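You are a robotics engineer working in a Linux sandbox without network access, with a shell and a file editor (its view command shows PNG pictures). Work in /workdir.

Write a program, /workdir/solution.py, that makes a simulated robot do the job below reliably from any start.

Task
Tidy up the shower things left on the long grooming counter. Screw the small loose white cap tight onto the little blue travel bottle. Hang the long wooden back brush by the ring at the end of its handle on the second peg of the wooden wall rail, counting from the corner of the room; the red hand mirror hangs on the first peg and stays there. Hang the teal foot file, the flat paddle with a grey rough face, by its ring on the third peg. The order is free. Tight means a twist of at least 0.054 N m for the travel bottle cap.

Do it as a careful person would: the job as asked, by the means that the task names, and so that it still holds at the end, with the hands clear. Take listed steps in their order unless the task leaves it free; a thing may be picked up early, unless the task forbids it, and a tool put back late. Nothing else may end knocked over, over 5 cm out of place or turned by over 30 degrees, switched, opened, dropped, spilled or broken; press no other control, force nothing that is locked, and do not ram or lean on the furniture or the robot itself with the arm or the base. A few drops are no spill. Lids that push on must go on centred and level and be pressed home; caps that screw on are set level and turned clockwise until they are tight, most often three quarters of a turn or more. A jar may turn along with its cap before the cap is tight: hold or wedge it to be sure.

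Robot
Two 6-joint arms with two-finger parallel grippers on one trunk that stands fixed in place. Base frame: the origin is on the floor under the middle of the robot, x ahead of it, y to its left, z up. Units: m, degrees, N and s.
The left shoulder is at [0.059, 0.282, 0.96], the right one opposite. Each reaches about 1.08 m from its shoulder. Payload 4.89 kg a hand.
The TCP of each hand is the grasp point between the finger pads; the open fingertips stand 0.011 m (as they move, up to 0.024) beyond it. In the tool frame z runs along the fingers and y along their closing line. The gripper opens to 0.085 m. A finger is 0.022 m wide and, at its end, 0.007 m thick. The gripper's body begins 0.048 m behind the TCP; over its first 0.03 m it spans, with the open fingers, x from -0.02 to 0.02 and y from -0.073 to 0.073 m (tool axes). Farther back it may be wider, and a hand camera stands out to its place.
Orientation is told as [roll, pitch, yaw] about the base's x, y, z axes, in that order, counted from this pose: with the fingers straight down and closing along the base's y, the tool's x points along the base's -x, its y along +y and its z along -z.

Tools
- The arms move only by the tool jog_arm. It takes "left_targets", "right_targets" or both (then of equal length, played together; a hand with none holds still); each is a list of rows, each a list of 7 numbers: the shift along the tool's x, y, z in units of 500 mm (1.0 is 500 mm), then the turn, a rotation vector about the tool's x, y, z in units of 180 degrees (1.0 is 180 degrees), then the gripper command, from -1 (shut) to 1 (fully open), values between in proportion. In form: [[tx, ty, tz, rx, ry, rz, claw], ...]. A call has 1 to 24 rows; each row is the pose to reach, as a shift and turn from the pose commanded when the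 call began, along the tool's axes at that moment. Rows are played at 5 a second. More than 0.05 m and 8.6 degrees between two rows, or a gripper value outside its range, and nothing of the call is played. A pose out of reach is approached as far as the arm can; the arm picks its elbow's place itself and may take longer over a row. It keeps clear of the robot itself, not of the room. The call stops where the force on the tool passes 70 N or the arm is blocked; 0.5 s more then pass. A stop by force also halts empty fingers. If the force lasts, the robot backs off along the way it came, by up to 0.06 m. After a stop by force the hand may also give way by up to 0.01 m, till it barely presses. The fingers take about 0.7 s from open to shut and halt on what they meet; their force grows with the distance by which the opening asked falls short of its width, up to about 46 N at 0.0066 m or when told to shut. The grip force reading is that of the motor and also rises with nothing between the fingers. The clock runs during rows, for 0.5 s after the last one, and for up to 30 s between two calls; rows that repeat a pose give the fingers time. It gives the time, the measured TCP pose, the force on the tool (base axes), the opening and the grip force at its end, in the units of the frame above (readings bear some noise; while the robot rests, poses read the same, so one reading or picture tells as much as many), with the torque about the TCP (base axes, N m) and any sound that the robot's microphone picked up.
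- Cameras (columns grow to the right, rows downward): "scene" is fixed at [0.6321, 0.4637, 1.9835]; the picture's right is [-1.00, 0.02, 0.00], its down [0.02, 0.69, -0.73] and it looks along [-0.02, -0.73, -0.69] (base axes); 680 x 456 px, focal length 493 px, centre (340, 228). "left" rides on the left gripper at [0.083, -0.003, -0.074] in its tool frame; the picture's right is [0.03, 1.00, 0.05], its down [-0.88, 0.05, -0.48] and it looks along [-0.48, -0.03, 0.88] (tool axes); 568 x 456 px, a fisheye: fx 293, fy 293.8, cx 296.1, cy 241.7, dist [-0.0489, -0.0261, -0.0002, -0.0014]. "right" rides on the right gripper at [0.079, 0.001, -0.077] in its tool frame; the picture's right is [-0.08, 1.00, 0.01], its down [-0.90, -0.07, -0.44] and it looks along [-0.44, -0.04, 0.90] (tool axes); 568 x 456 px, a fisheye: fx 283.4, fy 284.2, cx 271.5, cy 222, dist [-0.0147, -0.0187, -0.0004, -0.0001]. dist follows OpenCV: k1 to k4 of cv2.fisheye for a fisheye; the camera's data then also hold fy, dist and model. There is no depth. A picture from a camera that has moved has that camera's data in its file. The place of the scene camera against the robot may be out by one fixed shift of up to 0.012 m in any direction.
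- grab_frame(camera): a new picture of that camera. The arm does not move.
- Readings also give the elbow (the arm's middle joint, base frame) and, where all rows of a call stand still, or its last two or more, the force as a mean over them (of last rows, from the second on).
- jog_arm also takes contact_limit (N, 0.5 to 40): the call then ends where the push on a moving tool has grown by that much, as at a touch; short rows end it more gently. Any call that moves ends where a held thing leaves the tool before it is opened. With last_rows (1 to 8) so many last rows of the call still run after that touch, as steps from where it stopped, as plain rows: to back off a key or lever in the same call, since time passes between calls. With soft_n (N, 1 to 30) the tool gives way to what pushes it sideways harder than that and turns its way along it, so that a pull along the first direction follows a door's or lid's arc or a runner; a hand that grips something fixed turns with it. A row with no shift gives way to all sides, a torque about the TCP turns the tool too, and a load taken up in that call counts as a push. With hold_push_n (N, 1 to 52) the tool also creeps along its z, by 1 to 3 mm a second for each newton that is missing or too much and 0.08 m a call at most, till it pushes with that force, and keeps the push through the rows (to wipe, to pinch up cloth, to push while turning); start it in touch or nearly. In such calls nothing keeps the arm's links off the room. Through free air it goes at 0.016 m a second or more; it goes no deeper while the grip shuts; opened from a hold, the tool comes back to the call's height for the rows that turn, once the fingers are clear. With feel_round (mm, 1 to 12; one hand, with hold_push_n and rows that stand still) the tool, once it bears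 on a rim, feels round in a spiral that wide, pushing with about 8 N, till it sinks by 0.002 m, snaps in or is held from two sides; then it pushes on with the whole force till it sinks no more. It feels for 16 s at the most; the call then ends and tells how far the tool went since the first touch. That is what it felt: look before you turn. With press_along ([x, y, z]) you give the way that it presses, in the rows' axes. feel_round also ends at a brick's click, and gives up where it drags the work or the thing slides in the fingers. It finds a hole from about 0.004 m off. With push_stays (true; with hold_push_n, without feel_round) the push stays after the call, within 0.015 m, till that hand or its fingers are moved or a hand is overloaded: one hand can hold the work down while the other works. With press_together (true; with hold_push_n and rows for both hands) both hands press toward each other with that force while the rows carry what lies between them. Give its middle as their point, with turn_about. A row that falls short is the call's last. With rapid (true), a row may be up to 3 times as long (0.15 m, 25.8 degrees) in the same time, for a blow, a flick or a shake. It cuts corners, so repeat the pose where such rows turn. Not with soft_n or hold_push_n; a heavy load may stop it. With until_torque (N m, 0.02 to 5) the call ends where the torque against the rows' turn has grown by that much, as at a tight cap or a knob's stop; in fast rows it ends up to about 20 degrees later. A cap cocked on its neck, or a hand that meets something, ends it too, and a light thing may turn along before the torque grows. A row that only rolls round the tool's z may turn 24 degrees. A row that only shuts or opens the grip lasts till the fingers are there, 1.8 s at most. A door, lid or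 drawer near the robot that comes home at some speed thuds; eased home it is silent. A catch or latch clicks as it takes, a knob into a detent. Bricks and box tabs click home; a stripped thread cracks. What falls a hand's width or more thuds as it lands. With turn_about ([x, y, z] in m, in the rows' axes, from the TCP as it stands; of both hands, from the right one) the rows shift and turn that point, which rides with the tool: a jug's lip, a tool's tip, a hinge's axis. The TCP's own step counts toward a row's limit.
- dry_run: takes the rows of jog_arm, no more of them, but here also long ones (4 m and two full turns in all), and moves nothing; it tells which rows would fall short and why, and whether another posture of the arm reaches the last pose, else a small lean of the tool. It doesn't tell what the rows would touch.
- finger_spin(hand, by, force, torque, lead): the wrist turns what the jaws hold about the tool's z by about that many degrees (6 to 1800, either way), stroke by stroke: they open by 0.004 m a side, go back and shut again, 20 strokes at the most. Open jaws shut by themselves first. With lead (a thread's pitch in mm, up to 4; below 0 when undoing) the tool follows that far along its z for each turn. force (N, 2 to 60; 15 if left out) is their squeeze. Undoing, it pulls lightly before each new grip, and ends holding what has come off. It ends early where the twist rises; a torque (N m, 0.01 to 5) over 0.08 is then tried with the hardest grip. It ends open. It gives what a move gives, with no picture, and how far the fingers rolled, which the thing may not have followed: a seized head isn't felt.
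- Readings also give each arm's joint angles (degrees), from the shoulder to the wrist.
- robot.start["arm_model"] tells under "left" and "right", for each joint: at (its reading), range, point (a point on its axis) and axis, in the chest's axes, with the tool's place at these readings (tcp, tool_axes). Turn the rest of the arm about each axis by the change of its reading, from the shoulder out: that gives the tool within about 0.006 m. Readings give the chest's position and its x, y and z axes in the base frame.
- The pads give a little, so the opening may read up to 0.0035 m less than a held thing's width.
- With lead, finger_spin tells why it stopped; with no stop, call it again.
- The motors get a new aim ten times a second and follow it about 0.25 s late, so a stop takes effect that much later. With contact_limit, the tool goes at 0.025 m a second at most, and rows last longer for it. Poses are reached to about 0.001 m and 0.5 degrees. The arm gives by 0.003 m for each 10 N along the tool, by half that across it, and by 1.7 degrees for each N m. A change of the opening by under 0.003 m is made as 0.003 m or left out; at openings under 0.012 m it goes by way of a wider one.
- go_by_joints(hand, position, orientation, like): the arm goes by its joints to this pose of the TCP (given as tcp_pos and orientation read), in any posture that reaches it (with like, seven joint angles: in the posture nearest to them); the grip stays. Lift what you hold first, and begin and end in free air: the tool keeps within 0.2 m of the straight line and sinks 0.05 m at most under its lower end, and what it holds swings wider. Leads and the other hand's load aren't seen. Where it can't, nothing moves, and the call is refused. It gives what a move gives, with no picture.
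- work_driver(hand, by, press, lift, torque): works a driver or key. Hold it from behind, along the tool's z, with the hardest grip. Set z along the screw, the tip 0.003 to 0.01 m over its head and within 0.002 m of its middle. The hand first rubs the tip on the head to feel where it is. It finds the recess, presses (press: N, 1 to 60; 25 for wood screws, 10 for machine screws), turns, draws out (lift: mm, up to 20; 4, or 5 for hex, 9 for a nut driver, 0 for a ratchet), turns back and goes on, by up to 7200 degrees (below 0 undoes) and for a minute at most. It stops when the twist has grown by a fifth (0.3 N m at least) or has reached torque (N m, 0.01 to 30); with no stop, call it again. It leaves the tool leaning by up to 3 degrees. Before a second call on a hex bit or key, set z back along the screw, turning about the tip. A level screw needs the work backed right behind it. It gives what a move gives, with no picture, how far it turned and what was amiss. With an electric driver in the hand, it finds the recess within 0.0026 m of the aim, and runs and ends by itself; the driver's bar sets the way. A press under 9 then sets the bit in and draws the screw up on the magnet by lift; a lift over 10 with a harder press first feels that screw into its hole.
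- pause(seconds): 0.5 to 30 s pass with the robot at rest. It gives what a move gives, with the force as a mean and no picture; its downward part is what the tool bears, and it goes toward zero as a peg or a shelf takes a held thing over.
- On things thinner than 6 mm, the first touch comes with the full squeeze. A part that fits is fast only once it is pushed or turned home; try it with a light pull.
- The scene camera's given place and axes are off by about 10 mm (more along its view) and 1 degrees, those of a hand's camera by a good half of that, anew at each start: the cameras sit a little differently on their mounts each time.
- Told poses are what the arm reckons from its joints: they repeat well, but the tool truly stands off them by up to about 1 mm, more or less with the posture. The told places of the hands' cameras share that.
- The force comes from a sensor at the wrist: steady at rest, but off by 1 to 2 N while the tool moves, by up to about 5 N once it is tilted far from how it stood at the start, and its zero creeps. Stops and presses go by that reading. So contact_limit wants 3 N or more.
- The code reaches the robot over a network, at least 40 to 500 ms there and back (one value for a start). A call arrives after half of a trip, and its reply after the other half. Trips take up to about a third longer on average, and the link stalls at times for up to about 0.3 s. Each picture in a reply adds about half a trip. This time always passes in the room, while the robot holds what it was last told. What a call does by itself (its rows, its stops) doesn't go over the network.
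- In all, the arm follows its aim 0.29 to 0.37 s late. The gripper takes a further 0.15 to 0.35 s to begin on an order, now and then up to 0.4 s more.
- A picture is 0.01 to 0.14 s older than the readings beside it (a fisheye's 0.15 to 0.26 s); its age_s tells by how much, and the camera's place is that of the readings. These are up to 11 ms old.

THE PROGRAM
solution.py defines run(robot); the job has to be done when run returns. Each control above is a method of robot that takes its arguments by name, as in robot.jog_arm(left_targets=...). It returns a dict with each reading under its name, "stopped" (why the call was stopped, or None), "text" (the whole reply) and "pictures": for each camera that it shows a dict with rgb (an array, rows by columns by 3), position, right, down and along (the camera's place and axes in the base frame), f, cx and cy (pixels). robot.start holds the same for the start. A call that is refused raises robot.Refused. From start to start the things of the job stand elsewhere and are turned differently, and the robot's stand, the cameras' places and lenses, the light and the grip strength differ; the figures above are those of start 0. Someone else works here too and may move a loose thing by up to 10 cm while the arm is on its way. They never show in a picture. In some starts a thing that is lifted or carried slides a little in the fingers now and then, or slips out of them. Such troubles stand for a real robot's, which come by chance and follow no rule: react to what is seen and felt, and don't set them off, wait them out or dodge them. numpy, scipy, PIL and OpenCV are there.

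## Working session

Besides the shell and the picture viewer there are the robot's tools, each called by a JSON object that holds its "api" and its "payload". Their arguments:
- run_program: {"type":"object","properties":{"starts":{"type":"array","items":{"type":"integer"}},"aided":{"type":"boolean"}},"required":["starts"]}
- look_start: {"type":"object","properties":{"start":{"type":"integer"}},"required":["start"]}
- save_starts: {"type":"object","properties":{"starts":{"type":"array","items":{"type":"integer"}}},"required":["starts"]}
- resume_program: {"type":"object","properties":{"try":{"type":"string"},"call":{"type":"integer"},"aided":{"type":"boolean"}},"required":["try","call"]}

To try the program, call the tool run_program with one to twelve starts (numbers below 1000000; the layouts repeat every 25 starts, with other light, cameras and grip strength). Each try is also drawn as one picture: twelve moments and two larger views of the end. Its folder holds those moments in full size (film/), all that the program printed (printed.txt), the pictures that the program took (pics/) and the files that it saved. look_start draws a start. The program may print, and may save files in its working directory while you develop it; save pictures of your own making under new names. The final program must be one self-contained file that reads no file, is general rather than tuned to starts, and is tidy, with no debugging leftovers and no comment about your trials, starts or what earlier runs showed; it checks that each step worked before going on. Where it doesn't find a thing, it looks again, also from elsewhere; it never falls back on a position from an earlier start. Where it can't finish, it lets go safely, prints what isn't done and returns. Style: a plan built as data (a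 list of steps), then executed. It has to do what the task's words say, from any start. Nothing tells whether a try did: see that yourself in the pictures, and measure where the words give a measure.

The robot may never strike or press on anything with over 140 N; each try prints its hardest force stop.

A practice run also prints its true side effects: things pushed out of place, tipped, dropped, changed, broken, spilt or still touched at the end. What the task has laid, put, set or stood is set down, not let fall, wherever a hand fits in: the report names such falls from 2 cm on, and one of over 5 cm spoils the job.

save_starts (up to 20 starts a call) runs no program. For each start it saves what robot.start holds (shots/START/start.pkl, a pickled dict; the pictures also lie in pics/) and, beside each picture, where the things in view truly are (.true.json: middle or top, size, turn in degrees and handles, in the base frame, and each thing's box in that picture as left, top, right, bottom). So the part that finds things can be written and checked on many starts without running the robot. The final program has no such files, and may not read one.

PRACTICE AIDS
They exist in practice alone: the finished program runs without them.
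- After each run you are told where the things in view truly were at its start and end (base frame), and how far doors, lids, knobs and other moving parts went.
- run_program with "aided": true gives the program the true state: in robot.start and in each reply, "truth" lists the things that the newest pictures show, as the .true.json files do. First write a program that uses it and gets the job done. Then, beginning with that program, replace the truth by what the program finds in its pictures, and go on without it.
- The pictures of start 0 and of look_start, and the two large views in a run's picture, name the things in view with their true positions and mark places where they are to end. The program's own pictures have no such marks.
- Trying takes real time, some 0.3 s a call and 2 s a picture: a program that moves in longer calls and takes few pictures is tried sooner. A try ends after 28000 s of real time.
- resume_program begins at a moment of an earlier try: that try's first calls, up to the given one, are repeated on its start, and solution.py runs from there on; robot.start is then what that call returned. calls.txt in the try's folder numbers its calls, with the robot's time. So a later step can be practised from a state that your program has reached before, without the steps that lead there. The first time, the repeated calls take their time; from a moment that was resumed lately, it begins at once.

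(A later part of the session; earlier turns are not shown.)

```bash
cd /workdir; sed -n 70,92p runs/026_start4/log.txt | cut -c1-260; echo ...; sed -n 308,335p runs/026_start4/log.txt | cut -c1-300; echo; sed -n 895,925p runs/026_start10/log.txt | cut -c1-300
```

```text
74 129.2 hang>travel r  [677.3, -238.8, 1058.4] q6 -85.7 F [-0.4, 0.4, -0.8] Mz 0.02 w 0.0201 76.2 
      TRUE ack brush [677.0, -170.0, 1046.0] (90.0, 0) in hand [-68.8, 0.4, 12.3]
76 PIC hang>measure_ring
   = best_fit back brush [677.2, -319.0, 1038.7] yaw -90.1 size 1.002 support 1.00 in hand [80.3, 0.1, 19.9] 0.0s
77 134.6 hang>travel r  [665.3, -388.9, 1265.4] q6 -160.8 F [1.1, 3.1, -0.6] Mz -0.45 w 0.0201 75.9 
      TRUE ack brush [664.0, -388.0, 1196.0] (128.0, 79) in hand [-68.4, 0.6, 11.9]
78 136.4 hang r  [790.3, -443.8, 1266.4] q6 -162.1 F [1.1, 3.1, -1.2] Mz -0.41 w 0.0201 75.8 
      TRUE ack brush [790.0, -443.0, 1197.0] (124.0, 80) in hand [-68.4, -0.3, 11.8]
79 138.9 hang r  [790.2, -443.9, 1266.4] q6 -162.1 F [1.1, 2.9, 0.2] Mz -0.41 w 0.0229 0.0 heard: thud, thud
      TRUE ack brush [898.0, -580.0, 867.0] (176.0, 178) in hand [-360.7, -16.4, 243.4]
80 140.5 hang r  [790.3, -443.9, 1266.4] q6 -162.1 F [1.0, 3.1, 0.1] Mz -0.43 w 0.0 60.8 
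!!!! INJECTED slide
81 142.2 hang r  [864.3, -478.0, 1266.0] q6 -161.4 F [1.4, 3.3, 0.6] Mz -0.48 w 0.0 60.9 
83 PIC hang>thread>measure_ring
!!!! hang the back brush: the back brush has slipped
84 145.2 recover>let_go>grip r  [864.4, -478.0, 1266.0] q6 -161.2 F [1.3, 3.1, 0.3] Mz -0.45 w 0.036 0.1 
85 148.1 recover r  [814.8, -392.6, 1285.0] q6 -161.6 F [1.4, 2.8, 0.5] Mz -0.45 w 0.036 0.0 
86 153.6 seek>survey>travel r  [696.5, -260.0, 1093.9] q6 -10.1 F [0.0, -0.6, 0.8] Mz -0.02 w 0.0853 0.1 
87 154.9 seek>survey>travel r  [684.6, -253.4, 1096.0] q6 -5.2 F [0.0, -0.6, 0.7] Mz 0.0 w 0.0853 0.1 
89 PIC find>seek>survey
90 159.8 seek>survey>travel r  [736.6, -90.0, 1093.9] q6 106.7 F [-0.3, 0.4, 0.8] Mz -0.01 w 0.0853 0.0 
92 PIC find>seek>survey
93 165.1 seek>survey>travel r  [658.8, 7.9, 1112.8] q6 18.9 F [0.2, 0.3, -0.1] Mz 0.0 w 0.0853 0.0 
...
      TRUE foot file [677.0, -169.0, 1039.0] (90.0, 0) in hand [-22.0, 0.5, 19.4]
314 PIC hang>measure_ring
   = best_fit foot file [676.9, -250.6, 1038.5] yaw -90.4 size 0.995 support 1.00 in hand [59.6, 0.5, 20.0] 0.0s
315 587.0 hang>travel r  [669.1, -393.4, 1285.8] q6 -167.7 F [1.6, 3.2, 0.6] Mz -0.5 w 0.0167 75.8 
      TRUE foot file [680.0, -407.0, 1261.0] (132.0, 82) in hand [-22.4, -0.1, 20.5]
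316 588.5 hang r  [722.7, -447.5, 1285.2] q6 -167.7 F [0.8, 3.1, 0.5] Mz -0.37 w 0.0167 76.1 
      TRUE foot file [732.0, -462.0, 1261.0] (124.0, 83) in hand [-21.9, 0.3, 20.1]
317 590.3 hang r  [722.8, -447.6, 1284.9] q6 -167.5 F [1.0, 3.3, 0.6] Mz -0.41 w 0.0195 0.3 
      TRUE foot file [735.0, -466.0, 1226.0] (119.0, 88) in hand [-55.5, -0.2, 29.6]
318 592.5 hang r  [722.8, -447.5, 1284.8] q6 -167.5 F [1.1, 3.1, 1.0] Mz -0.4 w 0.0167 73.3 
      TRUE foot file [735.0, -467.0, 1227.0] (137.0, 88) in hand [-54.3, 0.4, 30.3]
!!!! INJECTED slide
319 593.9 hang r  [757.4, -483.3, 1285.3] q6 -167.3 F [0.9, 3.4, 0.6] Mz -0.37 w 0.0167 73.5 
      TRUE foot file [769.0, -503.0, 1227.0] (122.0, 88) in hand [-55.0, -0.0, 30.0]
321 PIC hang>thread>measure_ring
   = best_fit foot file [770.3, -505.9, 1308.6] yaw -60.4 size 0.995 support 0.95 in hand [26.5, 0.3, 22.9] 3.5s
322 600.1 hang>thread r  [759.8, -485.8, 1294.4] q6 -175.3 F [1.0, 3.0, 0.3] Mz -0.38 w 0.0167 73.0 right hand out of reach, approached as far as the arm can: row 2 (row 2: joint 6 at its end (1 is at the shoulder); short by 0.01 m and 8.0 degrees)
      TRUE foot file [773.0, -510.0, 1239.0] (-60.0, 93) in hand [-54.1, 0.5, 30.0]
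!!!! hang the foot file: the right hand fell short of [ 0.76 -0.49  1.31]
!!!! recover: a place is out of the right hand's reach
323 605.9 seek>survey>travel r  [674.8, -287.1, 1103.0] q6 -13.6 F [0.1, -0.5, 1.0] Mz 0.04 w 0.0853 0.0 heard: thud, thud
      TRUE foot file [683.0, -600.0, 878.0] (-1.0, 90) in hand [45.9, -360.9, 127.3]
324 607.2 seek>survey>travel r  [660.2, -276.9, 1105.7] q6 -7.8 F [0.0, -0.8, 1.2] Mz 0.03 w 0.0853 0.0 
326 PIC find>seek>survey
327 612.2 seek>survey>travel r  [710.4, -83.4, 1103.5] q6 108.0 F [-0.3, -0.1, 0.7] Mz 0.02 w 0.0853 0.0 
329 PIC find>seek>survey
330 617.5 seek>survey>travel r  [631.4, 15.5, 1122.8] q6 20.6 F [0.0, 0.2, 0.5] Mz 0.04 w 0.0853 0.0 
332 PIC find>seek>survey

   = best_fit foot file [653.7, -335.3, 1045.9] yaw -95.6 size 0.995 support 1.00 in hand [59.8, 0.6, 18.7] 0.0s
979 1872.3 hang>travel r  [633.7, -484.8, 1292.7] q6 -164.7 F [-0.5, 4.3, 0.0] Mz -0.3 w 0.0168 81.7 
      TRUE foot file [642.0, -499.0, 1268.0] (117.0, 81) in hand [-21.9, 0.2, 20.0]
980 1873.6 hang r  [668.0, -533.4, 1293.1] q6 -164.8 F [0.0, 4.0, -0.4] Mz -0.29 w 0.0168 82.0 
      TRUE foot file [675.0, -548.0, 1268.0] (114.0, 81) in hand [-22.3, 0.4, 19.9]
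981 1875.0 hang r  [667.7, -533.0, 1292.6] q6 -164.4 F [-0.2, 4.1, 0.1] Mz -0.26 w 0.0197 0.5 
      TRUE foot file [680.0, -559.0, 1233.0] (-72.0, 91) in hand [-54.4, 0.7, 37.7]
982 1877.1 hang r  [668.2, -532.9, 1292.5] q6 -164.3 F [-0.3, 3.9, 0.5] Mz -0.24 w 0.0168 75.0 
      TRUE foot file [679.0, -555.0, 1233.0] (105.0, 88) in hand [-54.9, 0.3, 33.6]
!!!! INJECTED slide
983 1878.3 hang r  [699.2, -581.2, 1294.0] q6 -165.0 F [-0.2, 4.0, -0.2] Mz -0.24 w 0.0168 75.5 
      TRUE foot file [709.0, -604.0, 1235.0] (106.0, 88) in hand [-54.5, -0.4, 33.5]
      TRUE foot file [709.0, -605.0, 1235.0] (107.0, 88) in hand [-54.0, 0.0, 34.1]
985 PIC hang>thread>measure_ring
   = best_fit foot file [709.6, -607.4, 1316.4] yaw -68.0 size 0.995 support 0.89 in hand [26.7, 0.3, 24.0] 3.1s
986 1883.8 hang>thread r  [701.4, -584.7, 1306.2] q6 -175.4 F [0.5, 4.0, -0.3] Mz -0.33 w 0.0168 74.8 right hand out of reach, approached as far as the arm can: row 2 (row 2: joint 6 at its end (1 is at the shoulder); short by 0.005 m and 5.0 degrees)
      TRUE foot file [714.0, -614.0, 1251.0] (-54.0, 95) in hand [-54.2, -0.2, 33.6]
!!!! hang the foot file: the right hand fell short of [ 0.7  -0.59  1.32]
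!!!! recover: a place is out of the right hand's reach
987 1889.4 seek>survey>travel r  [644.1, -365.9, 1228.4] q6 -13.7 F [-0.2, -1.0, 0.9] Mz 0.01 w 0.0853 0.1 heard: thud, thud
      TRUE foot file [694.0, -494.0, 869.0] (46.0, 0) in hand [-36.7, -228.9, 307.1]
988 1890.3 seek>survey>travel r  [635.0, -358.7, 1232.2] q6 -10.4 F [-0.1, -0.6, 1.1] Mz 0.0 w 0.0853 0.2 
990 PIC find>seek>survey
991 1894.9 seek>survey>travel r  [703.5, -171.4, 1231.3] q6 107.1 F [-0.3, 0.4, 1.7] Mz -0.03 w 0.0853 0.1 
993 PIC find>seek>survey
994 1900.0 seek>survey>travel r  [636.7, -65.6, 1249.5] q6 20.8 F [-0.2, 0.7, 0.2] Mz -0.02 w 0.0853 0.2 
996 PIC find>seek>survey
997 1904.5 seek>survey>travel r  [673.0, -290.3, 1212.6] q6 -81.7 F [-0.2, 1.4, 1.6] Mz -0.05 w 0.0853 0.2 
999 PIC find>seek>survey
   = find_on_counter FILE [637.0, -552.0, 869.6] yaw -134.4 size 1.007 support 0.93 in hand [164.8, 114.1, 383.7] 1.2s
   = find_on_counter BOTTLE [679.4, -207.3, 865.1] yaw 0.0 size 0.983 support 1.00 in hand [-171.6, 84.7, 301.8] 2.1s
```

```bash
cd /workdir; sed -n 140,160p runs/026_start10/log.txt | cut -c1-260; echo ...; sed -n 186,210p runs/026_start10/log.txt | cut -c1-330; cat dev/p3_room.py | sed -n 60,105p
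```

```text
154 PIC pick_by_handle>find>seek
155 260.1 find>seek>travel r  [642.9, -298.7, 1014.1] q6 -125.2 F [-0.2, 3.0, 0.9] Mz -0.22 w 0.0853 0.0 
157 PIC pick_by_handle>find>seek
158 263.2 find>seek>travel r  [612.9, -472.1, 1055.2] q6 -113.3 F [0.0, 1.5, -0.4] Mz -0.06 w 0.0853 0.0 
160 PIC pick_by_handle>find>seek
161 266.1 find>seek>travel r  [729.5, -499.4, 995.7] q6 -133.5 F [-0.5, 1.7, 0.3] Mz -0.05 w 0.0853 0.0 
163 PIC pick_by_handle>find>seek
164 268.9 find>seek>travel r  [842.3, -468.0, 1057.1] q6 -105.5 F [0.2, 1.5, -0.4] Mz -0.05 w 0.0853 0.1 
166 PIC pick_by_handle>find>seek
167 271.9 find>seek>travel r  [817.1, -283.9, 1053.8] q6 -106.4 F [0.6, 2.1, 0.2] Mz -0.17 w 0.0853 0.1 
169 PIC pick_by_handle>find>seek
170 275.7 find>seek>travel r  [731.2, -80.9, 1058.0] q6 -156.1 F [-1.7, 0.8, 1.6] Mz -0.05 w 0.0853 0.1 
172 PIC pick_by_handle>find>seek
   = find_fallen BRUSH [940.0, -571.8, 927.2] yaw 7.2 size 1.000 support 0.84 in hand [159.8, 464.1, 246.5] 6.0s
   = find_on_counter BOTTLE [679.5, -207.3, 865.1] yaw 0.0 size 0.984 support 0.99 in hand [-129.5, 130.8, 148.2] 1.1s
!!!! hang the back brush: there is no bare place on the counter
173 285.6 recover>let_go>grip r  [731.0, -80.9, 1058.0] q6 -156.0 F [-1.5, 1.1, 1.4] Mz -0.05 w 0.0853 0.0 
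174 290.5 seek>survey>travel r  [663.9, -322.3, 1094.5] q6 -38.0 F [-0.4, -0.5, 1.0] Mz 0.01 w 0.0853 0.1 
175 292.4 seek>survey>travel r  [634.9, -358.1, 1112.9] q6 -10.2 F [0.1, -0.9, 0.7] Mz 0.02 w 0.0853 0.0 
177 PIC find>seek>survey
178 297.0 seek>survey>travel r  [703.8, -170.9, 1110.6] q6 107.2 F [-0.5, 0.0, 0.7] Mz 0.0 w 0.0853 0.0 
...
216 PIC pick_by_handle>find>seek
   = find_fallen BRUSH [940.4, -571.8, 926.8] yaw 7.2 size 1.000 support 0.82 in hand [161.2, 466.4, 243.8] 6.1s
   = find_on_counter BOTTLE [679.5, -207.2, 865.1] yaw 0.0 size 0.986 support 0.99 in hand [-128.9, 132.4, 148.8] 1.1s
217 360.3 bring_into_the_open>take>travel r  [788.7, -294.1, 1036.8] q6 -26.0 F [-0.9, 1.2, 0.6] Mz -0.04 w 0.0368 0.0 
218 366.0 bring_into_the_open>take>travel r  [779.2, -510.7, 1014.0] q6 103.7 F [-0.8, 1.0, 0.7] Mz -0.02 w 0.0368 0.1 
219 368.2 bring_into_the_open>take>travel r  [758.3, -589.1, 1006.1] q6 152.7 F [0.1, 1.2, 0.8] Mz -0.06 w 0.0368 0.1 
220 369.5 pick_by_handle>bring_into_the_open>take r  [758.7, -589.2, 955.8] q6 152.7 F [-0.6, 1.9, 0.5] Mz -0.04 w 0.0368 0.0 
221 372.8 pick_by_handle>bring_into_the_open>take r {'contact_limit': 5} [758.8, -589.4, 905.7] q6 152.7 F [-0.2, 0.7, 1.0] Mz -0.02 w 0.0368 0.1 
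222 374.3 bring_into_the_open>take>grip r  [758.7, -589.3, 905.7] q6 152.8 F [-0.5, 1.3, 1.2] Mz -0.07 w 0.0215 81.5 
223 376.8 bring_into_the_open>rise>glide r  [758.8, -589.5, 1010.4] q6 152.7 F [-0.3, 0.9, -0.8] Mz -0.04 w 0.0215 81.3 
      TRUE ack brush [792.0, -590.0, 1012.0] (-173.0, 11) in hand [32.6, 2.6, 6.2]
224 388.9 pick_by_handle>bring_into_the_open>glide r {'contact_limit': 6} [667.2, -319.4, 1021.2] q6 170.5 F [-0.5, 0.7, -1.2] Mz -0.02 w 0.0215 81.9 
      TRUE ack brush [701.0, -316.0, 1023.0] (-167.0, 11) in hand [33.4, 2.5, 6.0]
225 390.4 pick_by_handle>bring_into_the_open>glide r {'contact_limit': 6} [663.0, -305.1, 1023.5] q6 175.0 F [-0.3, 1.5, -1.0] Mz -0.06 w 0.0215 82.2 right hand out of reach, approached as far as the arm can: row 3 (row 3: joint 6 at its end (1 is at the shoulder); short by 0.005 m and 6.0 degrees)
      TRUE ack brush [697.0, -304.0, 1025.0] (-170.0, 11) in hand [33.3, 2.9, 6.7]
!!!! hang the back brush: the right hand fell short of [ 0.65 -0.27  1.02]
226 393.8 recover>travel r  [757.8, -589.9, 1005.4] q6 152.5 F [0.3, 1.4, -0.4] Mz -0.07 w 0.0215 81.5 
      TRUE ack brush [791.0, -590.0, 1007.0] (-173.0, 10) in hand [32.6, 2.4, 5.9]
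227 397.9 recover>set_down r {'contact_limit': 5} [759.1, -589.3, 922.4] q6 152.6 F [-0.5, 1.1, -0.3] Mz -0.01 w 0.0215 81.6 
      TRUE ack brush [793.0, -590.0, 924.0] (-173.0, 10) in hand [33.2, 3.0, 6.2]
228 400.8 recover>set_down r {'contact_limit': 3} [758.4, -589.0, 905.9] q6 152.6 F [-0.5, 1.9, 0.0] Mz -0.06 w 0.0215 81.4 stopped in row 10 (right hand): the force on the tool changed by as much as was asked; the commanded pose now lies on the row's line, as far along as the tool got
      TRUE ack brush [792.0, -589.0, 908.0] (-173.0, 11) in hand [33.1, 2.4, 5.8]
229 402.0 set_down>let_go>grip r  [758.4, -589.0, 905.9] q6 152.6 F [-0.3, 1.7, 0.0] Mz -0.06 w 0.038 0.0 
230 404.5 set_down>rise>glide r  [758.3, -589.0, 1010.9] q6 152.6 F [-0.4, 1.5, -0.3] Mz -0.03 w 0.038 0.0 
231 409.4 seek>survey>travel r  [746.0, -436.5, 1030.0] q6 16.7 F [-0.9, -0.1, -0.4] Mz 0.02 w 0.0853 0.1 
        keys, prints = cv2.SIFT_create(2500, contrastThreshold=0.012).detectAndCompute(
            np.clip(140 + 200 * light, 0, 255).astype(np.uint8), seen.astype(np.uint8))
        if len(keys) < 20:
            return
        spots = points[0, 0] + (np.array([key.pt for key in keys]) - 0.25) * 0.001 @ self.room[:3, :2].T
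        for other, (their_pixels, their_spots, their_prints) in zip(self.views, self.marks):
            same = [(a.queryIdx, a.trainIdx) for a, b in cv2.BFMatcher().knnMatch(prints, their_prints, k=2)
                    if a.distance < 0.75 * b.distance
                    and np.linalg.norm(spots[a.queryIdx] - their_spots[a.trainIdx]) < 0.06]
            if len(same) > 10:
                ours, theirs = np.transpose(same)
                self.pairs.append((view, view.project(spots[ours]), other, their_pixels[theirs]))
        self.views.append(view)
        self.marks.append((view.project(spots), spots, prints))

    def _misses(self, guess):
        for view in self.views:
            view.remount(guess)
        return np.concatenate([other.project(view.at_height(ours, guess[6])) - theirs
                               for view, ours, other, theirs in self.pairs])

    def solve(self):
        if len(self.pairs) < 3:
            raise Setback("the pictures of the counter share too few marks")
        guess = np.append(self.mount, self.height)
        expected, doubt = np.append(np.zeros(6), self.height), np.append(np.full(6, 0.015), self.doubt)
        for scale in (10, 3, 1, 0.5):
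            guess = least_squares(lambda g: np.append(tempered(self._misses(g) / scale), (g - expected) / doubt),
                                  guess, x_scale=0.01, ftol=1e-5).x
        if np.median(np.abs(self._misses(guess))) > 1.5:
            raise Setback("the pictures of the counter do not agree")
        self.mount, self.height = guess[:6], guess[6]


def bare_spots(views, room):
    """Points on the counter's front part, each with its distance from the edge and from all that lies there."""
    cell = 0.004
    points = lattice(room, (0.0, 0.46), (0.01, 0.9), cell)
    odd, count = 0, 0
    for view in views:
        tones, seen = view.sample(points)
        tones[~seen] = np.median(tones[seen], axis=0)
        usual = cv2.resize(ndimage.median_filter(tones[::4, ::4], (11, 11, 1)), seen.shape[::-1])
        odd += seen & (np.linalg.norm(smooth(tones - usual, 1) * (0.25, 1, 1), axis=2) > 0.08)
        count += seen
    return points, ndimage.distance_transform_edt(np.pad(2 * odd < count, 1))[1:-1, 1:-1] * cell
```

```bash
cd /workdir/dev; cat p4_shapes.py
```

```text
RING_OUTER, RING_INNER, HANDLE_THICKNESS = 0.018, 0.0115, 0.009
CAP_RADIUS, CAP_INNER, CAP_HEIGHT = 0.0104, 0.0083, 0.013
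BOTTLE_RADIUS, BOTTLE_SHOULDER, BOTTLE_NECK, BOTTLE_HEIGHT = 0.015, 0.059, 0.071, 0.081
PEG_LENGTH, PEG_RADIUS, BALL_RADIUS = 0.063, 0.004, 0.0062


def spokes(count):
    return np.array([heading(angle) for angle in np.arange(count) * 360 / count])


def handle_outline(eye, half_width, neck, head):
    """Outline of a flat thing with a ring at the origin and, toward -x, an oval head of the given half sizes."""
    outer, inner, oval = spokes(48), spokes(24), spokes(36)
    outer, oval = outer[outer[:, 0] > -0.75], oval[oval[:, 0] < 0.9]
    sides = np.repeat([-Y, Y], 24, axis=0)
    points = np.vstack([outer * RING_OUTER, inner * RING_INNER,
                        np.tile(np.outer(np.linspace(0.022, neck - 0.006, 24), -X), (2, 1)) + sides * half_width,
                        np.sign(oval) * np.abs(oval) ** 0.72 * (*head, 0) - X * (neck + head[0])])
    outward = np.vstack([outer, -inner, sides, unit(np.sign(oval) * np.abs(oval) ** 1.28 / (*head, 1))])
    side_seen = np.sum((eye - points) * outward, axis=1) > 0
    points[:, 2] = np.where(side_seen, -1, 1) * np.sign(eye[2]) * HANDLE_THICKNESS / 2
    return points, outward


def turned_outline(eye, profile):
    """Outline of a round, upright thing with the given (radius, height) profile, as seen from above."""
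    levels = np.vstack([np.linspace(a, b, 2 + int((b[1] - a[1]) / 0.003))[:-1]
                        for a, b in zip(profile, profile[1:])] + [profile[-1]])
    outward = np.tile(spokes(60), (len(levels), 1))
    radius, height = np.repeat(levels, 60, axis=0).T
    points = outward * radius[:, None] + UP * height[:, None]
    drop = eye[2] - levels[:, 1]
    cast = (points - eye)[:, :2] / (eye[2] - height)[:, None]
    clear = np.linalg.norm(cast[:, None] * drop[:, None] + eye[:2], axis=2) - levels[:, 0]
    keep = clear.min(axis=1) > -1e-5
    return points[keep], outward[keep]


def cap_top_outline(_eye):
    return spokes(48) * CAP_RADIUS + UP * CAP_HEIGHT, spokes(48)


def cap_rim_outline(_eye):
    around = spokes(32)
    return np.vstack([around * CAP_RADIUS, around * CAP_INNER]) + UP * CAP_HEIGHT, np.vstack([around, -around])


def lying_cap_outline(eye):
    """The lit part of the wall of a cap that lies with its axis along x."""
    facing = np.degrees(np.arctan2(-eye[1], eye[2] - CAP_RADIUS))
    around = np.array([turn(X, facing + angle)[:, 2] for angle in (-90, 90, *range(-55, 56, 10))])
    along = np.outer(np.linspace(-0.4, 0.4, 8), X * CAP_HEIGHT)
    points = [side * CAP_RADIUS + along for side in around[:2]]
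    points += [around[2:] * CAP_RADIUS + end * CAP_HEIGHT / 2 for end in (X, -X)]
    return np.vstack(points) + UP * CAP_RADIUS, np.repeat([*around[:2], X, -X], (8, 8, 12, 12), axis=0)


def bottle_outline(eye, top=((0.0062, BOTTLE_NECK), (0.0062, BOTTLE_HEIGHT))):
    """Shoulder and neck only, since the label makes poor edges."""
    points, outward = turned_outline(
        eye, [(BOTTLE_RADIUS, 0.05), (BOTTLE_RADIUS, BOTTLE_SHOULDER), (0.009, BOTTLE_NECK), *top])
    keep = points[:, 2] > BOTTLE_SHOULDER - 0.001
    return points[keep], outward[keep]


def capped_outline(eye):
    """The bottle's shoulder, up to the near rim of its cap."""
    rim = BOTTLE_NECK + 0.001
    points, outward = bottle_outline(eye, ((CAP_RADIUS, rim), (CAP_RADIUS, rim + CAP_HEIGHT)))
    keep, near = points[:, 2] < rim, spokes(48)[spokes(48) @ heading(bearing(eye)) > 0.3]
    return np.vstack([points[keep], near * CAP_RADIUS + UP * rim]), np.vstack([outward[keep], -near])


def lying_bottle_outline(eye):
    """The two ends, beyond the label, of a bottle that lies with its middle over the origin and its foot toward x."""
    facing = np.degrees(np.arctan2(-eye[1], eye[2] - BOTTLE_RADIUS))
    around = np.array([turn(X, facing + angle)[:, 2] for angle in (-90, 90, *range(-77, 78, 14))])
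    levels = np.append((0.004, 0.006), np.linspace(0.055, BOTTLE_HEIGHT - 0.001, 14))
    radii = np.interp(levels, (BOTTLE_SHOULDER, BOTTLE_NECK, BOTTLE_NECK + 1e-4), (BOTTLE_RADIUS, 0.009, 0.0062))
    points = [np.outer(radii, side) - np.outer(levels, X) for side in around[:2]]
    points.append(around[2:] * BOTTLE_RADIUS * np.sign(BOTTLE_HEIGHT / 2 - eye[0]) - X * 0.002)
    return np.vstack(points) + (BOTTLE_HEIGHT / 2, 0, BOTTLE_RADIUS), np.repeat([*around[:2], X], (16, 16, 12), axis=0)


def peg_outline(eye):
    """Outline of a peg with its ball at the origin and its shaft toward -y."""
    around = spokes(32) @ frame((0, 0, 0), eye, Y)[:3, :3].T
    around = around[around @ unit(Y - unit(eye) * unit(eye)[1]) > -0.6]
    sides = np.repeat(unit([np.cross(eye, Y), np.cross(Y, eye)]), 14, axis=0)
    shaft = np.tile(np.outer(np.linspace(0.014, PEG_LENGTH - 0.012, 14), -Y), (2, 1))
    return np.vstack([around * BALL_RADIUS, shaft + sides * PEG_RADIUS]), np.vstack([around, sides])


@dataclass(frozen=True)
class Shape:
    """What a thing looks like and how it is gripped.

    hue weighs the tones so that the thing stands out by about contrast, and tint is its redness and blueness against
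    the counter. circle gives the radius and height of a round part by which it is sought. A long thing's length, its
    neck and the place to grasp it are counted from the middle of its ring.
    """
    name: str
    outline: object
    hue: tuple
    contrast: float
    tint: tuple = None
    circle: tuple = None
    least_score: float = 0.0
    inset: float = 0.0025
    length: float = 0.0
    neck: float = 0.0
    grasp: float = 0.0
    width: float = 0.0185
    round: bool = False
    thin_walled: bool = False

    @property
    def opening(self):
        return max(self.width + 0.016, 0.036)

    def has_tint(self, against_counter):
        return np.linalg.norm(against_counter[..., 1:] - self.tint, axis=-1) < max(0.3, 0.65 * np.hypot(*self.tint))


BRUSH = Shape("back brush", lambda eye: handle_outline(eye, 0.0098, 0.211, (0.053, 0.030)), (0.1, -1, -1), 0.08,
              tint=(0.01, -0.22), circle=(RING_OUTER, HANDLE_THICKNESS), least_score=0.27, length=0.317, neck=0.211,
              grasp=0.08)
FILE = Shape("foot file", lambda eye: handle_outline(eye, 0.008, 0.086, (0.048, 0.021)), (0, -1, 0), 0.2,
             tint=(-0.57, 0.22), circle=(RING_OUTER, HANDLE_THICKNESS), least_score=0.48, length=0.182, neck=0.086,
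             grasp=0.06)
CAP = Shape("cap", cap_top_outline, (0.6, -1, 1), 0.15, tint=(-0.15, 0.18), circle=(CAP_RADIUS, CAP_HEIGHT),
            least_score=0.6, width=2 * CAP_RADIUS, round=True)
LYING_CAP = replace(CAP, outline=lying_cap_outline, circle=(0.0085, 0.015), round=False)
UPTURNED_CAP = replace(CAP, outline=cap_rim_outline, hue=(0.3, -0.7, 0.7), contrast=0.05, least_score=0.45, inset=0.001)
BOTTLE = Shape("bottle", bottle_outline, (-0.3, 0, 1), 0.35, tint=(-0.55, 0.7), circle=(BOTTLE_RADIUS, BOTTLE_SHOULDER),
               least_score=0.3, width=2 * BOTTLE_RADIUS, round=True, thin_walled=True)
CAPPED_BOTTLE = replace(BOTTLE, outline=capped_outline)
LYING_BOTTLE = replace(BOTTLE, outline=lying_bottle_outline, circle=(BOTTLE_RADIUS, BOTTLE_RADIUS), least_score=0.26,
                       round=False)
ON_COUNTER = BRUSH, FILE, CAP, LYING_CAP, UPTURNED_CAP, BOTTLE, CAPPED_BOTTLE, LYING_BOTTLE
PEG = Shape("peg", peg_outline, (-0.3, 1, -1), 0.25)


@dataclass
class Sighting:
    """Where a thing is, its size against its model, and the share of its outline that was found."""
    shape: Shape
    place: np.ndarray
    size: float = 1.0
    support: float = 0.0

    @property
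    def point(self):
        return self.place[:3, 3]

    @property
    def squeeze(self):
        """The opening to ask for in order to hold the thing."""
        return self.shape.width * self.size - 0.004 if self.shape.thin_walled else 0.0


def traced(view, sighting):
    """The model's outline points, with their pixels and outward directions in a picture."""
    points, outward = sighting.shape.outline(carry(np.linalg.inv(sighting.place), view.eye) / sighting.size)
    pixels, beyond = view.project(carry(sighting.place, [points * sighting.size + outward * d for d in (0, 1e-4)]))
    return points, pixels, unit(beyond - pixels)


def edges_near(view, shape, pixels, normals, reach):
    """For each outline pixel the best edge within reach along its normal, its strength, and whether it is in view."""
    steps = np.arange(-reach - 2, reach + 2.1, 0.5)
    rgb, seen = view.read(pixels[:, None] + normals[:, None] * steps[:, None])
    tones = ndimage.gaussian_filter1d(tones_of(rgb), 1, axis=1)
    fall = tones[:, 1:-5] - tones[:, 5:-1]
    slope = fall @ shape.hue if shape.hue else np.linalg.norm(fall * (0.6, 1, 1), axis=2)
    crest = (slope[:, 1:-1] >= slope[:, :-2]) & (slope[:, 1:-1] >= slope[:, 2:])
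    merit = np.tanh(slope[:, 1:-1] / (2 * shape.contrast)) * crest
    rows, best = np.arange(len(pixels)), np.argmax(merit * (1 - 0.5 * (steps[4:-4] / reach) ** 2), axis=1)
    across = rgb[rows[:, None], best[:, None] + np.arange(9)]
    share = np.sum((across - across[:, -1:]) * (across[:, :1] - across[:, -1:]), axis=2)
    between = (np.clip(share / (share[:, :1] + 1e-6), 0, 1).sum(axis=1) - 4.5) / 2
    found = pixels + normals * (steps[best + 4] + np.clip(between, -0.8, 0.8))[:, None]
    return found, np.clip(3 * merit[rows, best] - 0.4, 0, 1), seen[:, len(steps) // 2]


def fit(views, guess, freedom, reaches=(6, 3, 2)):
    """Lays the model's outline on the pictures' edges.

    freedom holds how far the guess may be out: three shifts and three turns in its own axes, and its size.
    """
    def moved(change):
        shift, spin, growth = np.split(change[:7] * freedom, [3, 6])
        return Sighting(guess.shape, guess.place @ pose(shift, Rotation.from_rotvec(np.radians(spin)).as_matrix()),
                        guess.size * (1 + growth[0]))

    def misses(change):
        now = moved(change)
        return np.concatenate([np.sum((view.project(carry(now.place, points * now.size)) - found) * normals, axis=1)
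                               for view, (points, _, normals), (found, _, _) in zip(views, traces, edges)]
                              ) + 0.15 * change[7]

    change = np.zeros(8)
    for reach in reaches:
        traces = [traced(view, moved(change)) for view in views]
        edges = [edges_near(view, guess.shape, *trace[1:], reach) for view, trace in zip(views, traces)]
        seen = np.concatenate([edge[2] for edge in edges])
        weight = np.concatenate([edge[1] for edge in edges]) * seen
        change = least_squares(lambda c: np.append(weight * tempered(misses(c)[:, None] / (0.3 * reach)), c),
                               change, ftol=1e-3, max_nfev=12).x
    result = moved(change)
    result.support = np.sum(weight * (np.abs(misses(change)) < 1.3)) / max(seen.sum(), 0.6 * len(seen))
    return result


def best_fit(views, guesses, freedom):
    """The best of the fits that begin at the guesses; a very good one ends the search."""
    best = replace(guesses[0], support=0.0)
    for guess in guesses:
        best = max(best, fit(views, guess, freedom, (8, 4, 2, 2)), key=lambda found: found.support)
        if best.support > 0.85:
            break
    return best


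def outer_edges(shape, length, hue=None, contrast=0.06):
    """A long thing's outer edges up to a length from its ring; without a hue, before any background."""
    def outline(eye):
        points, outward = shape.outline(eye)
        outer = (np.hypot(points[:, 0], points[:, 1]) > RING_INNER + 0.001) & (points[:, 0] > -length)
        return points[outer], outward[outer]

    return replace(shape, outline=outline, hue=hue, contrast=contrast)


def between_fingers(shape):
    """The bottle's shape for use before the black gripper."""
    return replace(shape, hue=(0.1, -0.3, 0.8), contrast=0.15)


def circles_on(views, shape, points, cell):
    """The likeliest places on a lattice for the shape's round part."""
    radius, height = shape.circle
    span = np.arange(-int(radius / cell) - 3, int(radius / cell) + 4) * cell
    offsets = np.array(np.meshgrid(span, span))
    distance = np.hypot(*offsets) + 1e-9
    band = np.exp(-((distance - radius) / (0.7 * cell)) ** 2)
    score, count = 0, 0
    for view in views:
        tones, seen = view.sample(points + UP * height)
        seen &= unit(view.eye - points)[..., 2] > 0.5
        slopes = np.array(np.gradient(smooth(tones @ shape.hue, 0.7))[::-1])
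        alike = shape.has_tint(tones - np.median(tones[seen], axis=0))
        slopes *= (seen & alike) / np.hypot(np.hypot(*slopes), shape.contrast / 2)
        score -= sum(cv2.filter2D(slope, -1, offset / distance * band) for slope, offset in zip(slopes, offsets))
        count += seen
    score /= band.sum() * np.maximum(count, 0.6 * len(views))
    peaks = (score == ndimage.maximum_filter(score, 9)) & (score > max(0.15, 0.5 * score.max()))
    return points[peaks][np.argsort(-score[peaks])[:10]]


def salience(views, sighting, yaws=(0,)):
    """How clearly, from -1 to 1, the inside of the outline stands out, with the thing turned by each yaw."""
    places = [yawed(sighting.place, yaw) for yaw in yaws]
    shape, score, count, total = sighting.shape, 0, 0, 0
    for view in views:
        points, outward = shape.outline(carry(np.linalg.inv(sighting.place), view.eye))
        (inside, seen), (outside, also) = (
            view.sample([carry(place, points * sighting.size + outward * by) for place in places])
            for by in (-shape.inset, 0.004))
        clear = np.tanh((inside - outside) @ shape.hue / shape.contrast) * shape.has_tint(inside - outside)
        score += np.sum(clear * (seen & also), axis=1)
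        count += np.sum(seen & also, axis=1)
        total += len(points)
    return score / np.maximum(count, 0.6 * total)


def fit_on_counter(views, guess):
    lying = not guess.shape.round
    return fit(views, guess, (0.01, 0.01, 0, 0, 0, 8 * lying, 0 if guess.shape is LYING_BOTTLE else 0.02))


def candidates(views, shape, room):
    """Fits of a shape at its likeliest places on the counter."""
    for spot in circles_on(views, shape, lattice(room, *COUNTER, 0.002), 0.002):
        places = [pose(spot)]
        if shape.length:
            ring = pose(spot + UP * HANDLE_THICKNESS / 2)
            places = [yawed(ring, np.argmax(salience(views, Sighting(shape, ring), range(360))))]
        elif shape is LYING_CAP:
            places = [pose(spot, turn(UP, yaw)) for yaw in range(0, 180, 20)]
        elif shape is LYING_BOTTLE:
            places = [pose(spot, turn(UP, yaw)) @ pose(X * by) for yaw in range(0, 360, 5) for by in (-0.033, 0.018)]
        guesses = [(salience(views, Sighting(shape, place))[0], place) for place in places]
        for clear, place in sorted(guesses, key=lambda guess: -guess[0])[:9]:
            if clear > 0.5 * shape.least_score:
                yield fit_on_counter(views, Sighting(shape, place))


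def find_on_counter(views, name, room, last=None):
    """The best sighting of a thing on the counter, or None; given its last sighting, only one near to that."""
    def merit(found):
        margin = found.support * salience(views, found)[0] - found.shape.least_score
        moved = np.linalg.norm(found.point - last.point) if last else 0
        if margin < 0 or abs(found.size - 1) > 0.15 or moved > 0.14 + found.shape.length / 2:
            return 0
        return margin + 0.3 * bool(last and moved < 0.012 and np.allclose(found.place[:, 2], last.place[:, 2]))

    sightings = [found for shape in ON_COUNTER if shape.name == name for found in candidates(views, shape, room)]
    if last:
        sightings.append(fit_on_counter(views, last))
    return max(filter(merit, sightings), key=merit, default=None)


def silhouette(view, earlier, shape):
    """A copy of a picture that is light only where the shape's tint has come since an earlier one from that pose."""
    now, then = (tones_of(smooth(picture.rgb, 1)) for picture in (view, earlier))
    then += np.median((now - then)[view.open], axis=0)
    change = np.min([np.linalg.norm((now - np.roll(then, shift, (0, 1))) * (0.2, 1, 1), axis=2)
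                     for shift in itertools.product(range(-2, 3), repeat=2)], axis=0)
    tinted = (now - np.median(now[view.open], axis=0))[..., 1:] @ shape.tint > 0.3 * np.dot(shape.tint, shape.tint)
    fresh = ndimage.binary_closing(ndimage.binary_opening((smooth(change, 1) > 0.07) & tinted), iterations=3)
    result = copy.copy(view)
    result.rgb = np.dstack([12 * smooth(ndimage.binary_fill_holes(fresh), 1)] * 3)
    return result


def hull_places(silhouettes, shape, room):
    """The likeliest poses of a long thing in the space that its silhouettes have in common."""
    cell = 0.005
    points = np.array([lattice(shifted(room, UP * z), (0, 0.6), (0, 0.8), cell) for z in np.arange(0, 0.13, cell)])
    inside, count = 0, 0.5
    for view in silhouettes:
        rgb, seen = view.read(view.project(points.reshape(-1, points.shape[2], 3)))
        inside, count = inside + seen * rgb[..., 0] / 12, count + seen
    hull = np.reshape(inside / count, points.shape[:3]).T ** 2
    edge, outward = shape.outline(UP)
    within, around = ((edge + outward * by)[::3] * (1, 1, 0) for by in (-0.005, 0.015))

    def cover(place, ring):
        return ndimage.map_coordinates(hull, carry(place, ring).T / cell, order=1).mean()

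    cells, places, distinct = np.argwhere(hull > 0.45) * cell, [], []
    for head, other in np.random.default_rng(0).choice(cells, (8000, 2)) if len(cells) else ():
        if np.linalg.norm((other - head)[:2]) > 0.05:
            along = unit(other - head)
            places.append(frame(head + along * (shape.length - 0.05), UP - along * along[2], along))
    for place in sorted(places, key=lambda place: 0.5 * cover(place, around) - cover(place, within)):
        if len(distinct) < 12 and all(np.any(np.greater(gap(place, other), (0.02, 6))) for other in distinct):
            distinct.append(place)
    return [room @ place for place in distinct]


def find_fallen(views, earlier, shape, room):
    """The sighting of a long thing that has come to lie in any way since the earlier pictures, or None."""
    def settled(place):
        guess = Sighting(outer_edges(shape, shape.length, (1, 0, 0), 0.2), place)
        rough = fit(silhouettes, guess, (0.02, 0.02, 0.02, 20, 8, 8, 0), (16, 8, 4))
        rough.shape = outer_edges(shape, shape.length, contrast=0.1)
        return fit(views, rough, (0.005, 0.005, 0.005, 10, 3, 3, 0), (6, 4, 2))

    silhouettes = [silhouette(view, before, shape) for view, before in zip(views, earlier)]
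    best = Sighting(shape, room)
    for place in hull_places(silhouettes, shape, room):
        best = max(best, settled(place), key=lambda found: found.support)
    for roll in (0, 45, -45, 90, 0):
        best = max(best, settled(best.place @ pose(axes=turn(X, roll))), key=lambda found: found.support)
    face_up = best.place @ pose(axes=turn(X, 180 * (best.place[2, 2] < 0)))
    return replace(best, shape=shape, place=face_up) if best.support > 0.6 else None


def find_in_hand(view, held):
    """The sighting of a long thing's end that stands out of the fingers; held is how it last lay in the tool's axes."""
    changes = sorted(itertools.product(range(-20, 9), range(-4, 5)), key=lambda change: np.hypot(*change))
    places = [pose(axes=turn(Y, 5 * sag)) @ shifted(held.place, X * 0.003 * slide) for slide, sag in changes]
    guesses = [Sighting(outer_edges(held.shape, place[0, 3] - 0.005), view.tool @ place, held.size)
               for place in places if place[0, 3] > 0.023]
    return best_fit([view], guesses, (0.01, 0.003, 0.005, 1, 2, 2, 0))


def hollowness(view, face):
    """How uneven the light is on the cap's face that lies in the x-y plane of a pose."""
    return np.std(view.sample(carry(face, np.linspace(0.2, 0.85, 6)[:, None, None] * spokes(24) * CAP_RADIUS))[0][..., LIGHT])


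def find_rail(view, room):
    """The middle of the rail in the room frame: a band of wood across the yellow wall."""
    points = lattice(frame((0, 0.015, 0), -Y, X), (0.0, 0.75), (0.25, 0.75), 0.005)
    tones, seen = view.sample(carry(room, points))
    pink = tones[..., RED] + tones[..., BLUE]
    wood = np.clip((pink - np.percentile(pink[seen], 35) - 0.08) / 0.1, 0, 1) * seen
    wood *= tones[..., RED] > np.median(tones[seen][:, RED]) + 0.05
    band = ndimage.uniform_filter(wood, (10, 80), mode="constant")
    score = band - np.maximum(np.roll(band, 13, axis=0), np.roll(band, -13, axis=0))
    if score.max() < 0.3:
        raise Setback("the rail is not to be seen")
    return points[peak_of(score)]


def find_pegs(views, room, rail):
    """The two pegs after the red mirror's, by their numbers, as poses of their balls with y out of the wall."""
    cell = 0.0025
    xs, ys, zs = rail[0] + np.array([-0.26, 0.26]), (-0.03, 0.13), rail[2] + np.arange(-0.04, 0.04, cell)
    points = np.array([lattice(shifted(room, UP * z), xs, ys, cell) for z in zs])
    brass, red, count = 1, 1, 0
    for view in views:
        tones, seen = view.sample(points.reshape(-1, points.shape[2], 3))
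        tones -= np.median(view.sample(lattice(room @ frame(rail, -Y, X), (-0.1, 0.1), (-0.015, 0.015), cell))[0], (0, 1))
        pink = tones[..., RED] + tones[..., BLUE]
        brass = brass * np.where(seen, np.clip(tones @ PEG.hue / 0.8, 0, 1) * (pink < 0.15), 1)
        red = red * np.where(seen, np.clip(pink / 0.4, 0, 1), 1)
        count = count + seen
    brass, red = (np.reshape(layer * (count > 1), points.shape[:3]) for layer in (brass, red))
    red = ndimage.uniform_filter(red, (12, 3, 5))
    if red.max() < 0.4:
        raise Setback("the red mirror is not to be seen")
    mirror = points[peak_of(red)]
    rods = ndimage.uniform_filter(brass, (3, 27, 3), mode="constant")
    peaks = (rods == ndimage.maximum_filter(rods, (len(zs) * 2, 130, 41))) & (rods > 0.25)
    pegs = []
    for middle in sorted(points[peaks], key=lambda point: -point @ room[:3, 0]):
        if (mirror - middle) @ room[:3, 0] > 0.05:
            found = max((fit(views, Sighting(PEG, pose(middle, room[:3, :3]) @ pose(Y * out)),
                             (0.01, 0.01, 0.01, 2, 0, 2, 0.03)) for out in (0.02, 0.028, 0.036)),
                        key=lambda sighting: sighting.support)
            pegs += [found.point] * bool(found.support > 0.68)
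    spacing = -np.diff(np.array([mirror] + pegs[:2]) @ room[:3, 0])
    if len(pegs) < 2 or np.ptp(spacing) > 0.03:
        raise Setback("the pegs beside the mirror are not to be seen")
    return {number: frame(ball, UP, pegs[0] - pegs[1]) for number, ball in enumerate(pegs[:2], 2)}


def hangs_on(view, peg):
    """Whether the two edges of a handle run down the wall under the peg."""
    tones, seen = view.sample(lattice(peg @ frame(-Y * 0.03, -Y, X), (-0.035, 0.035), (-0.085, -0.05), 0.001))
    steps = np.mean((tones[:, 4:] - tones[:, :-4]) * seen[:, 2:-2, None], axis=0)
    edges = np.linalg.norm(steps * (0.6, 1, 1), axis=1)
    return any(np.minimum(edges[width:], edges[:-width]).max() > 0.06 for width in range(11, 24))
```

```bash
cd /workdir/dev; cat dd.py | head -60; cat fake.py | head -80; cat ed.py; cat mk.sh
```

```text
import pickle,cv2,numpy as np
np.set_printoptions(precision=1,suppress=True,linewidth=220)
STARTS=[0,1,2,3,4,5,6,8,9,10,12,13]
def ld(s,n,run='013'): return pickle.load(open(f'/workdir/runs/{run}_start{s}/{n}.pkl','rb'))
def things(s):
    out={}
    for n in 'B1 B2 B3 B4 R1 R3 c0'.split(): out.update({t['name']:t for t in ld(s,n)['truth']})
    return out
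def get(T,k): return next((v for n,v in T.items() if k in n),None)
def sheet(ims,cols,name='z',scale=1):
    ims=[np.clip(i,0,255).astype(np.uint8) for i in ims]; ims=[np.dstack([i]*3) if i.ndim==2 else i for i in ims]
    if scale!=1: ims=[cv2.resize(i,None,fx=scale,fy=scale,interpolation=cv2.INTER_CUBIC if scale>1 else cv2.INTER_AREA) for i in ims]
    h=max(i.shape[0] for i in ims); w=max(i.shape[1] for i in ims); ims=[np.pad(i,((0,h-i.shape[0]),(0,w-i.shape[1]),(0,0))) for i in ims]
    while len(ims)%cols: ims.append(ims[0]*0)
    cv2.imwrite(f'/workdir/pics/{name}.png',np.vstack([np.hstack(ims[i:i+cols]) for i in range(0,len(ims),cols)])[...,::-1])
def views(s,names):
    import sol
    c=pickle.load(open('/workdir/dev/cal.pkl','rb'))[s]
    return [sol.View(ld(s,n)['pic'],c['mount2']) for n in names.split()]
def true_place(s,key):
    import sol
    t=get(things(s),key); c=np.array(t['centre']); c[2]=ld(s,'start')['room'][2,3]
    if 'brush' in key or 'file' in key:
        u=-sol.heading(t['yaw']); return sol.frame(c+u*(t['size'][0]/2-0.018)+sol.UP*0.0045,sol.UP,u)
    return sol.pose(c)
def overlay(v,shape,f,k=3,pad=12):
    import sol
    _,p,n=sol.traced(v,shape,f); lo=np.clip(p.min(0).astype(int)-pad,0,[560,450]); hi=np.maximum(p.max(0).astype(int)+pad,lo+5)
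    im=cv2.resize(v.rgb[lo[1]:hi[1],lo[0]:hi[0]].astype(np.uint8),None,fx=k,fy=k,interpolation=cv2.INTER_CUBIC)
    for q in (p-lo+0.5)*k-0.5: cv2.circle(im,(int(round(q[0])),int(round(q[1]))),1,(255,0,0),-1)
    return im
def lp(run,n):
    import glob
    d=pickle.load(open(glob.glob(f'/workdir/runs/{run}/p{int(n):03d}.pkl')[0],'rb')); d['pic']['rgb']=cv2.imdecode(d['pic']['rgb'],1); return d
def view(run,n):
    import sol
    d=lp(run,n); v=sol.View(d['pic'],d['mount'],d['tool']); v.d=d; return v
def shots(run,label):
    import re
    L=open(f'/workdir/runs/{run}/log.txt').read(); L=L[L.index('SHOTS '+label):]
    return [view(run,n) for n in re.findall(r'^(\d+) PIC',L,re.M)[:10]]
def truth_of(vs,key): return get({t['name']:t for v in vs for t in v.d['truth']},key)
# kinematic test of sol.py with a fake robot and true sightings
import time,sys,pickle,numpy as np, sol as M
from sol import *
import tr
np.set_printoptions(precision=3,suppress=True,linewidth=200)
class Fake:
    class Refused(Exception): pass
    def __init__(s,k,mod=None):
        s.start=pickle.load(open(f'/workdir/shots/{k}/start.pkl','rb')); T=tr.truth(k); s.room=tr.room_of(T); s.st=dict(s.start); s.st['text']=''
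        z0=s.room[2,3]; s.at={}
        for sh,key in ((BRUSH,'back brush'),(FILE,'foot file'),(BOTTLE,'shampoo bottle')):
            t=tr.get(T,key); c=np.array(t['centre']); c[2]=z0; u=-heading(t['yaw'])
            s.at[sh.name]=frame(c+u*(t['size'][0]/2-0.018)+UP*0.0045,UP,u) if sh.length else pose(c)
        s.at['cap']=pose(carry(s.room,(0.085,0.565,0))); s.ch={d:Chain(s.start,d) for d in ('left','right')}; s.worst={}; s.held=None; s.q5=0; s.apart=9; s.calls=0; s.capped=False
        s.home=dict(s.at)
        if mod: mod(s)
    def tool(s,d): return pose(s.st[d+'_tcp_pos'],Rotation.from_euler('xyz',s.st[d+'_orientation'],degrees=True).as_matrix()@FINGERS_DOWN)
    def put(s,d,T,q):
        s.st[d+'_tcp_pos']=T[:3,3]; s.st[d+'_orientation']=Rotation.from_matrix(T[:3,:3]@FINGERS_DOWN.T).as_euler('xyz',degrees=True); s.st[d+'_joint angles']=np.insert(q,2,0)
    def pts(s,d):
        b=s.ch[d].bones(np.delete(s.st[d+'_joint angles'],2)); P=[b[0]+0.138*b[4],b[1]+0.138*b[4],b[1],b[2],b[2]+0.134*b[4],b[3],b[3]+0.12*b[5]]
        return np.vstack([np.linspace(p,q,5) for p,q in zip(P,P[1:])])
    def jog_arm(s,**kw):
        s.st['stopped']=None; s.calls+=1; s.capped|='feel_round' in kw
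        for d in ('left','right'):
            if d+'_targets' not in kw: continue
            rows=kw[d+'_targets']; T0=last=s.tool(d); assert 1<=len(rows)<=24
            if kw.get('contact_limit')==3 or kw.get('contact_limit')==5 and rows[-1][2]<-0.005 and s.held and s.held[0]=='cap' or 'until_torque' in kw:
                rows=rows[:max(1,int(len(rows)*0.4))]; s.st['stopped']='asked'
            for r in rows:
                T=T0@pose(np.array(r[:3])*0.5,Rotation.from_rotvec(np.array(r[3:6])*np.pi).as_matrix()); q0=np.delete(s.st[d+'_joint angles'],2); q=s.ch[d].inverse(T,np.sign(q0[4]))
                g=gap(last,T); assert g[0]<0.048 and g[1]<8.3 and -1<=r[6]<=1,(g,r); last=T
                assert q is not None and np.abs(q-q0).max()<35,(q,q0)
                s.put(d,T,q); s.q5=max(s.q5,abs(q[4])); s.apart=min(s.apart,np.linalg.norm(s.pts('left')[:,None]-s.pts('right'),axis=2).min())
                c=getattr(s.job,d).clearances(q,s.room)[:6]
                for i,n in enumerate(KEEP_OUT): s.worst[n[:4]]=round(float(min(s.worst.get(n[:4],9),c[:,i].min())),3)
            w=(rows[-1][6]+1)*0.0425
            if d=='right' and s.held: s.at[s.held[0]]=T@s.held[1]
            if d=='right': s.held=None
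            for n,W in (('back brush',0.02),('foot file',0.017),('cap',0.0207),('bottle',0.03)):
                p=carry(np.linalg.inv(s.at[n]),carry(T,UP*0.017*(' ' in n)))
                if w<W and ((abs(p[1])<0.01 and -0.21<p[0]<0 and abs(p[2])<0.03) if n[1] in 'ao' and ' ' in n else np.hypot(*p[:2])<0.015 and p[2]<(0.075 if n=='bottle' else 0.035)):
                    w=W
                    if d=='right': s.held=n,np.linalg.inv(T)@s.at[n]
            if not s.held: s.at['bottle']=pose([*s.at['bottle'][:2,3],s.room[2,3]])
            for n in ('back brush','foot file'):
                if not s.held and s.at[n][2,3]<s.room[2,3]+0.06 and n in s.job.moved and s.was==n: a=s.at[n]; s.at[n]=frame([*a[:2,3],s.room[2,3]+0.0045],UP,a[:3,0])
            s.was=s.held and s.held[0]
            s.st[d+'_width']=w; s.st['t']+=0.2*len(rows)+0.9; s.st['right_moment']=[0,0,0.2 if len(rows)<=2 and rows[-1][5]>0.003 else 0]
        return dict(s.st)
    def go_by_joints(s,hand,position,orientation,like):
        q=np.delete(like,2); s.put(hand,s.ch[hand].forward(q),q); return dict(s.st)
    def pause(s,seconds): s.st['t']+=seconds+0.9; return dict(s.st)
    def grab_frame(s,camera): s.st['t']+=0.6; return s.start
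def trial(k,mod=None,verbose=True):
    F=Fake(k,mod); out=[]
    M.View=lambda *a:type('V',(),dict(open=np.zeros(1),tool=a[2])); M.find_fallen=lambda *a:None; M.counter_height=lambda *a:0; M.find_room=lambda *a:F.room.copy()
    class Cal:
        def __init__(s,r): s.mount=np.zeros(6); s.height=r[2,3]
        add=solve=lambda *a:None
    M.Calibration=Cal
    M.find_on_counter=lambda v,sh,room,near=None:Sighting([x for x in ON_COUNTER if x.name==sh][1 if F.capped and sh=='bottle' else 0],F.at[sh].copy(),1,1)
    M.fit=lambda v,g,*a:Sighting(g.shape,F.at[g.shape.name].copy(),1,1); M.best_fit=lambda v,g,*a:M.fit(v,g[0])
    M.find_in_hand=lambda v,h:M.fit(v,h); M.find_rail=lambda *a:np.array([0.275,0.015,0.481]); M.hollowness=lambda *a:0; M.hangs_on=lambda *a:True
    M.find_pegs=lambda *a:{2:F.room@pose((0.33,0.0825,0.481)),3:F.room@pose((0.2205,0.0825,0.481))}
    def bare(v,room):
        P=lattice(room,(0,0.42),(0.1,0.9),0.004); L=carry(np.linalg.inv(room),P); d=np.minimum(L[...,0],0.26-L[...,0])
        for n,T in F.at.items():
            for x in np.arange(0,{'back brush':0.3,'foot file':0.17}.get(n,0)+0.001,0.02): d=np.minimum(d,np.linalg.norm(P-carry(T,-X*x),axis=2)-0.02)
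        return P,d
    M.bare_spots=getattr(F,'bare',bare)
    class J(Job):
        def __init__(s,r): super().__init__(r); F.job=s
        def threading_way(s,peg):
            w=super().threading_way(peg); s.att=ATT[-1]; return w
        def leave_hanging(s,peg):
            T=s.right.tool; super().leave_hanging(peg); out.append(f'{len(out)}{s.att} turn {gap(T,s.right.tool)[1]:.0f}')
        def any_hold(s,*a):
            t=time.process_time(); h=super().any_hold(*a); out.append(f'hold {h and np.round(h,3).tolist()} {time.process_time()-t:.0f}s'); return h
        def drag_by_head(s,t,b):
def sub(s,a,b):
    assert s.count(a)>=1,a
    return s.replace(a,b)
def between(s,a,b,new):
    i=s.index(a); j=s.index(b,i+1) if b else len(s)
    return s[:i]+new+s[j:]
class F:
    def __init__(s,n): s.n=n; s.t=open(n).read()
    def sub(s,a,b): s.t=sub(s.t,a,b); return s
    def cut(s,a,b,new): s.t=between(s.t,a,b,new); return s
    def __enter__(s): return s
    def __exit__(s,e,*a):
        if e is None: open(s.n,'w').write(s.t)
#!/bin/bash
# builds /workdir/dev/sol.py from the parts
cd /workdir/dev; python3 - <<'P'
import glob
open('sol.py','w').write('\n\n\n'.join(open(f).read().strip('\n') for f in sorted(glob.glob('p[0-9]_*.py')))+'\n')
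P
```

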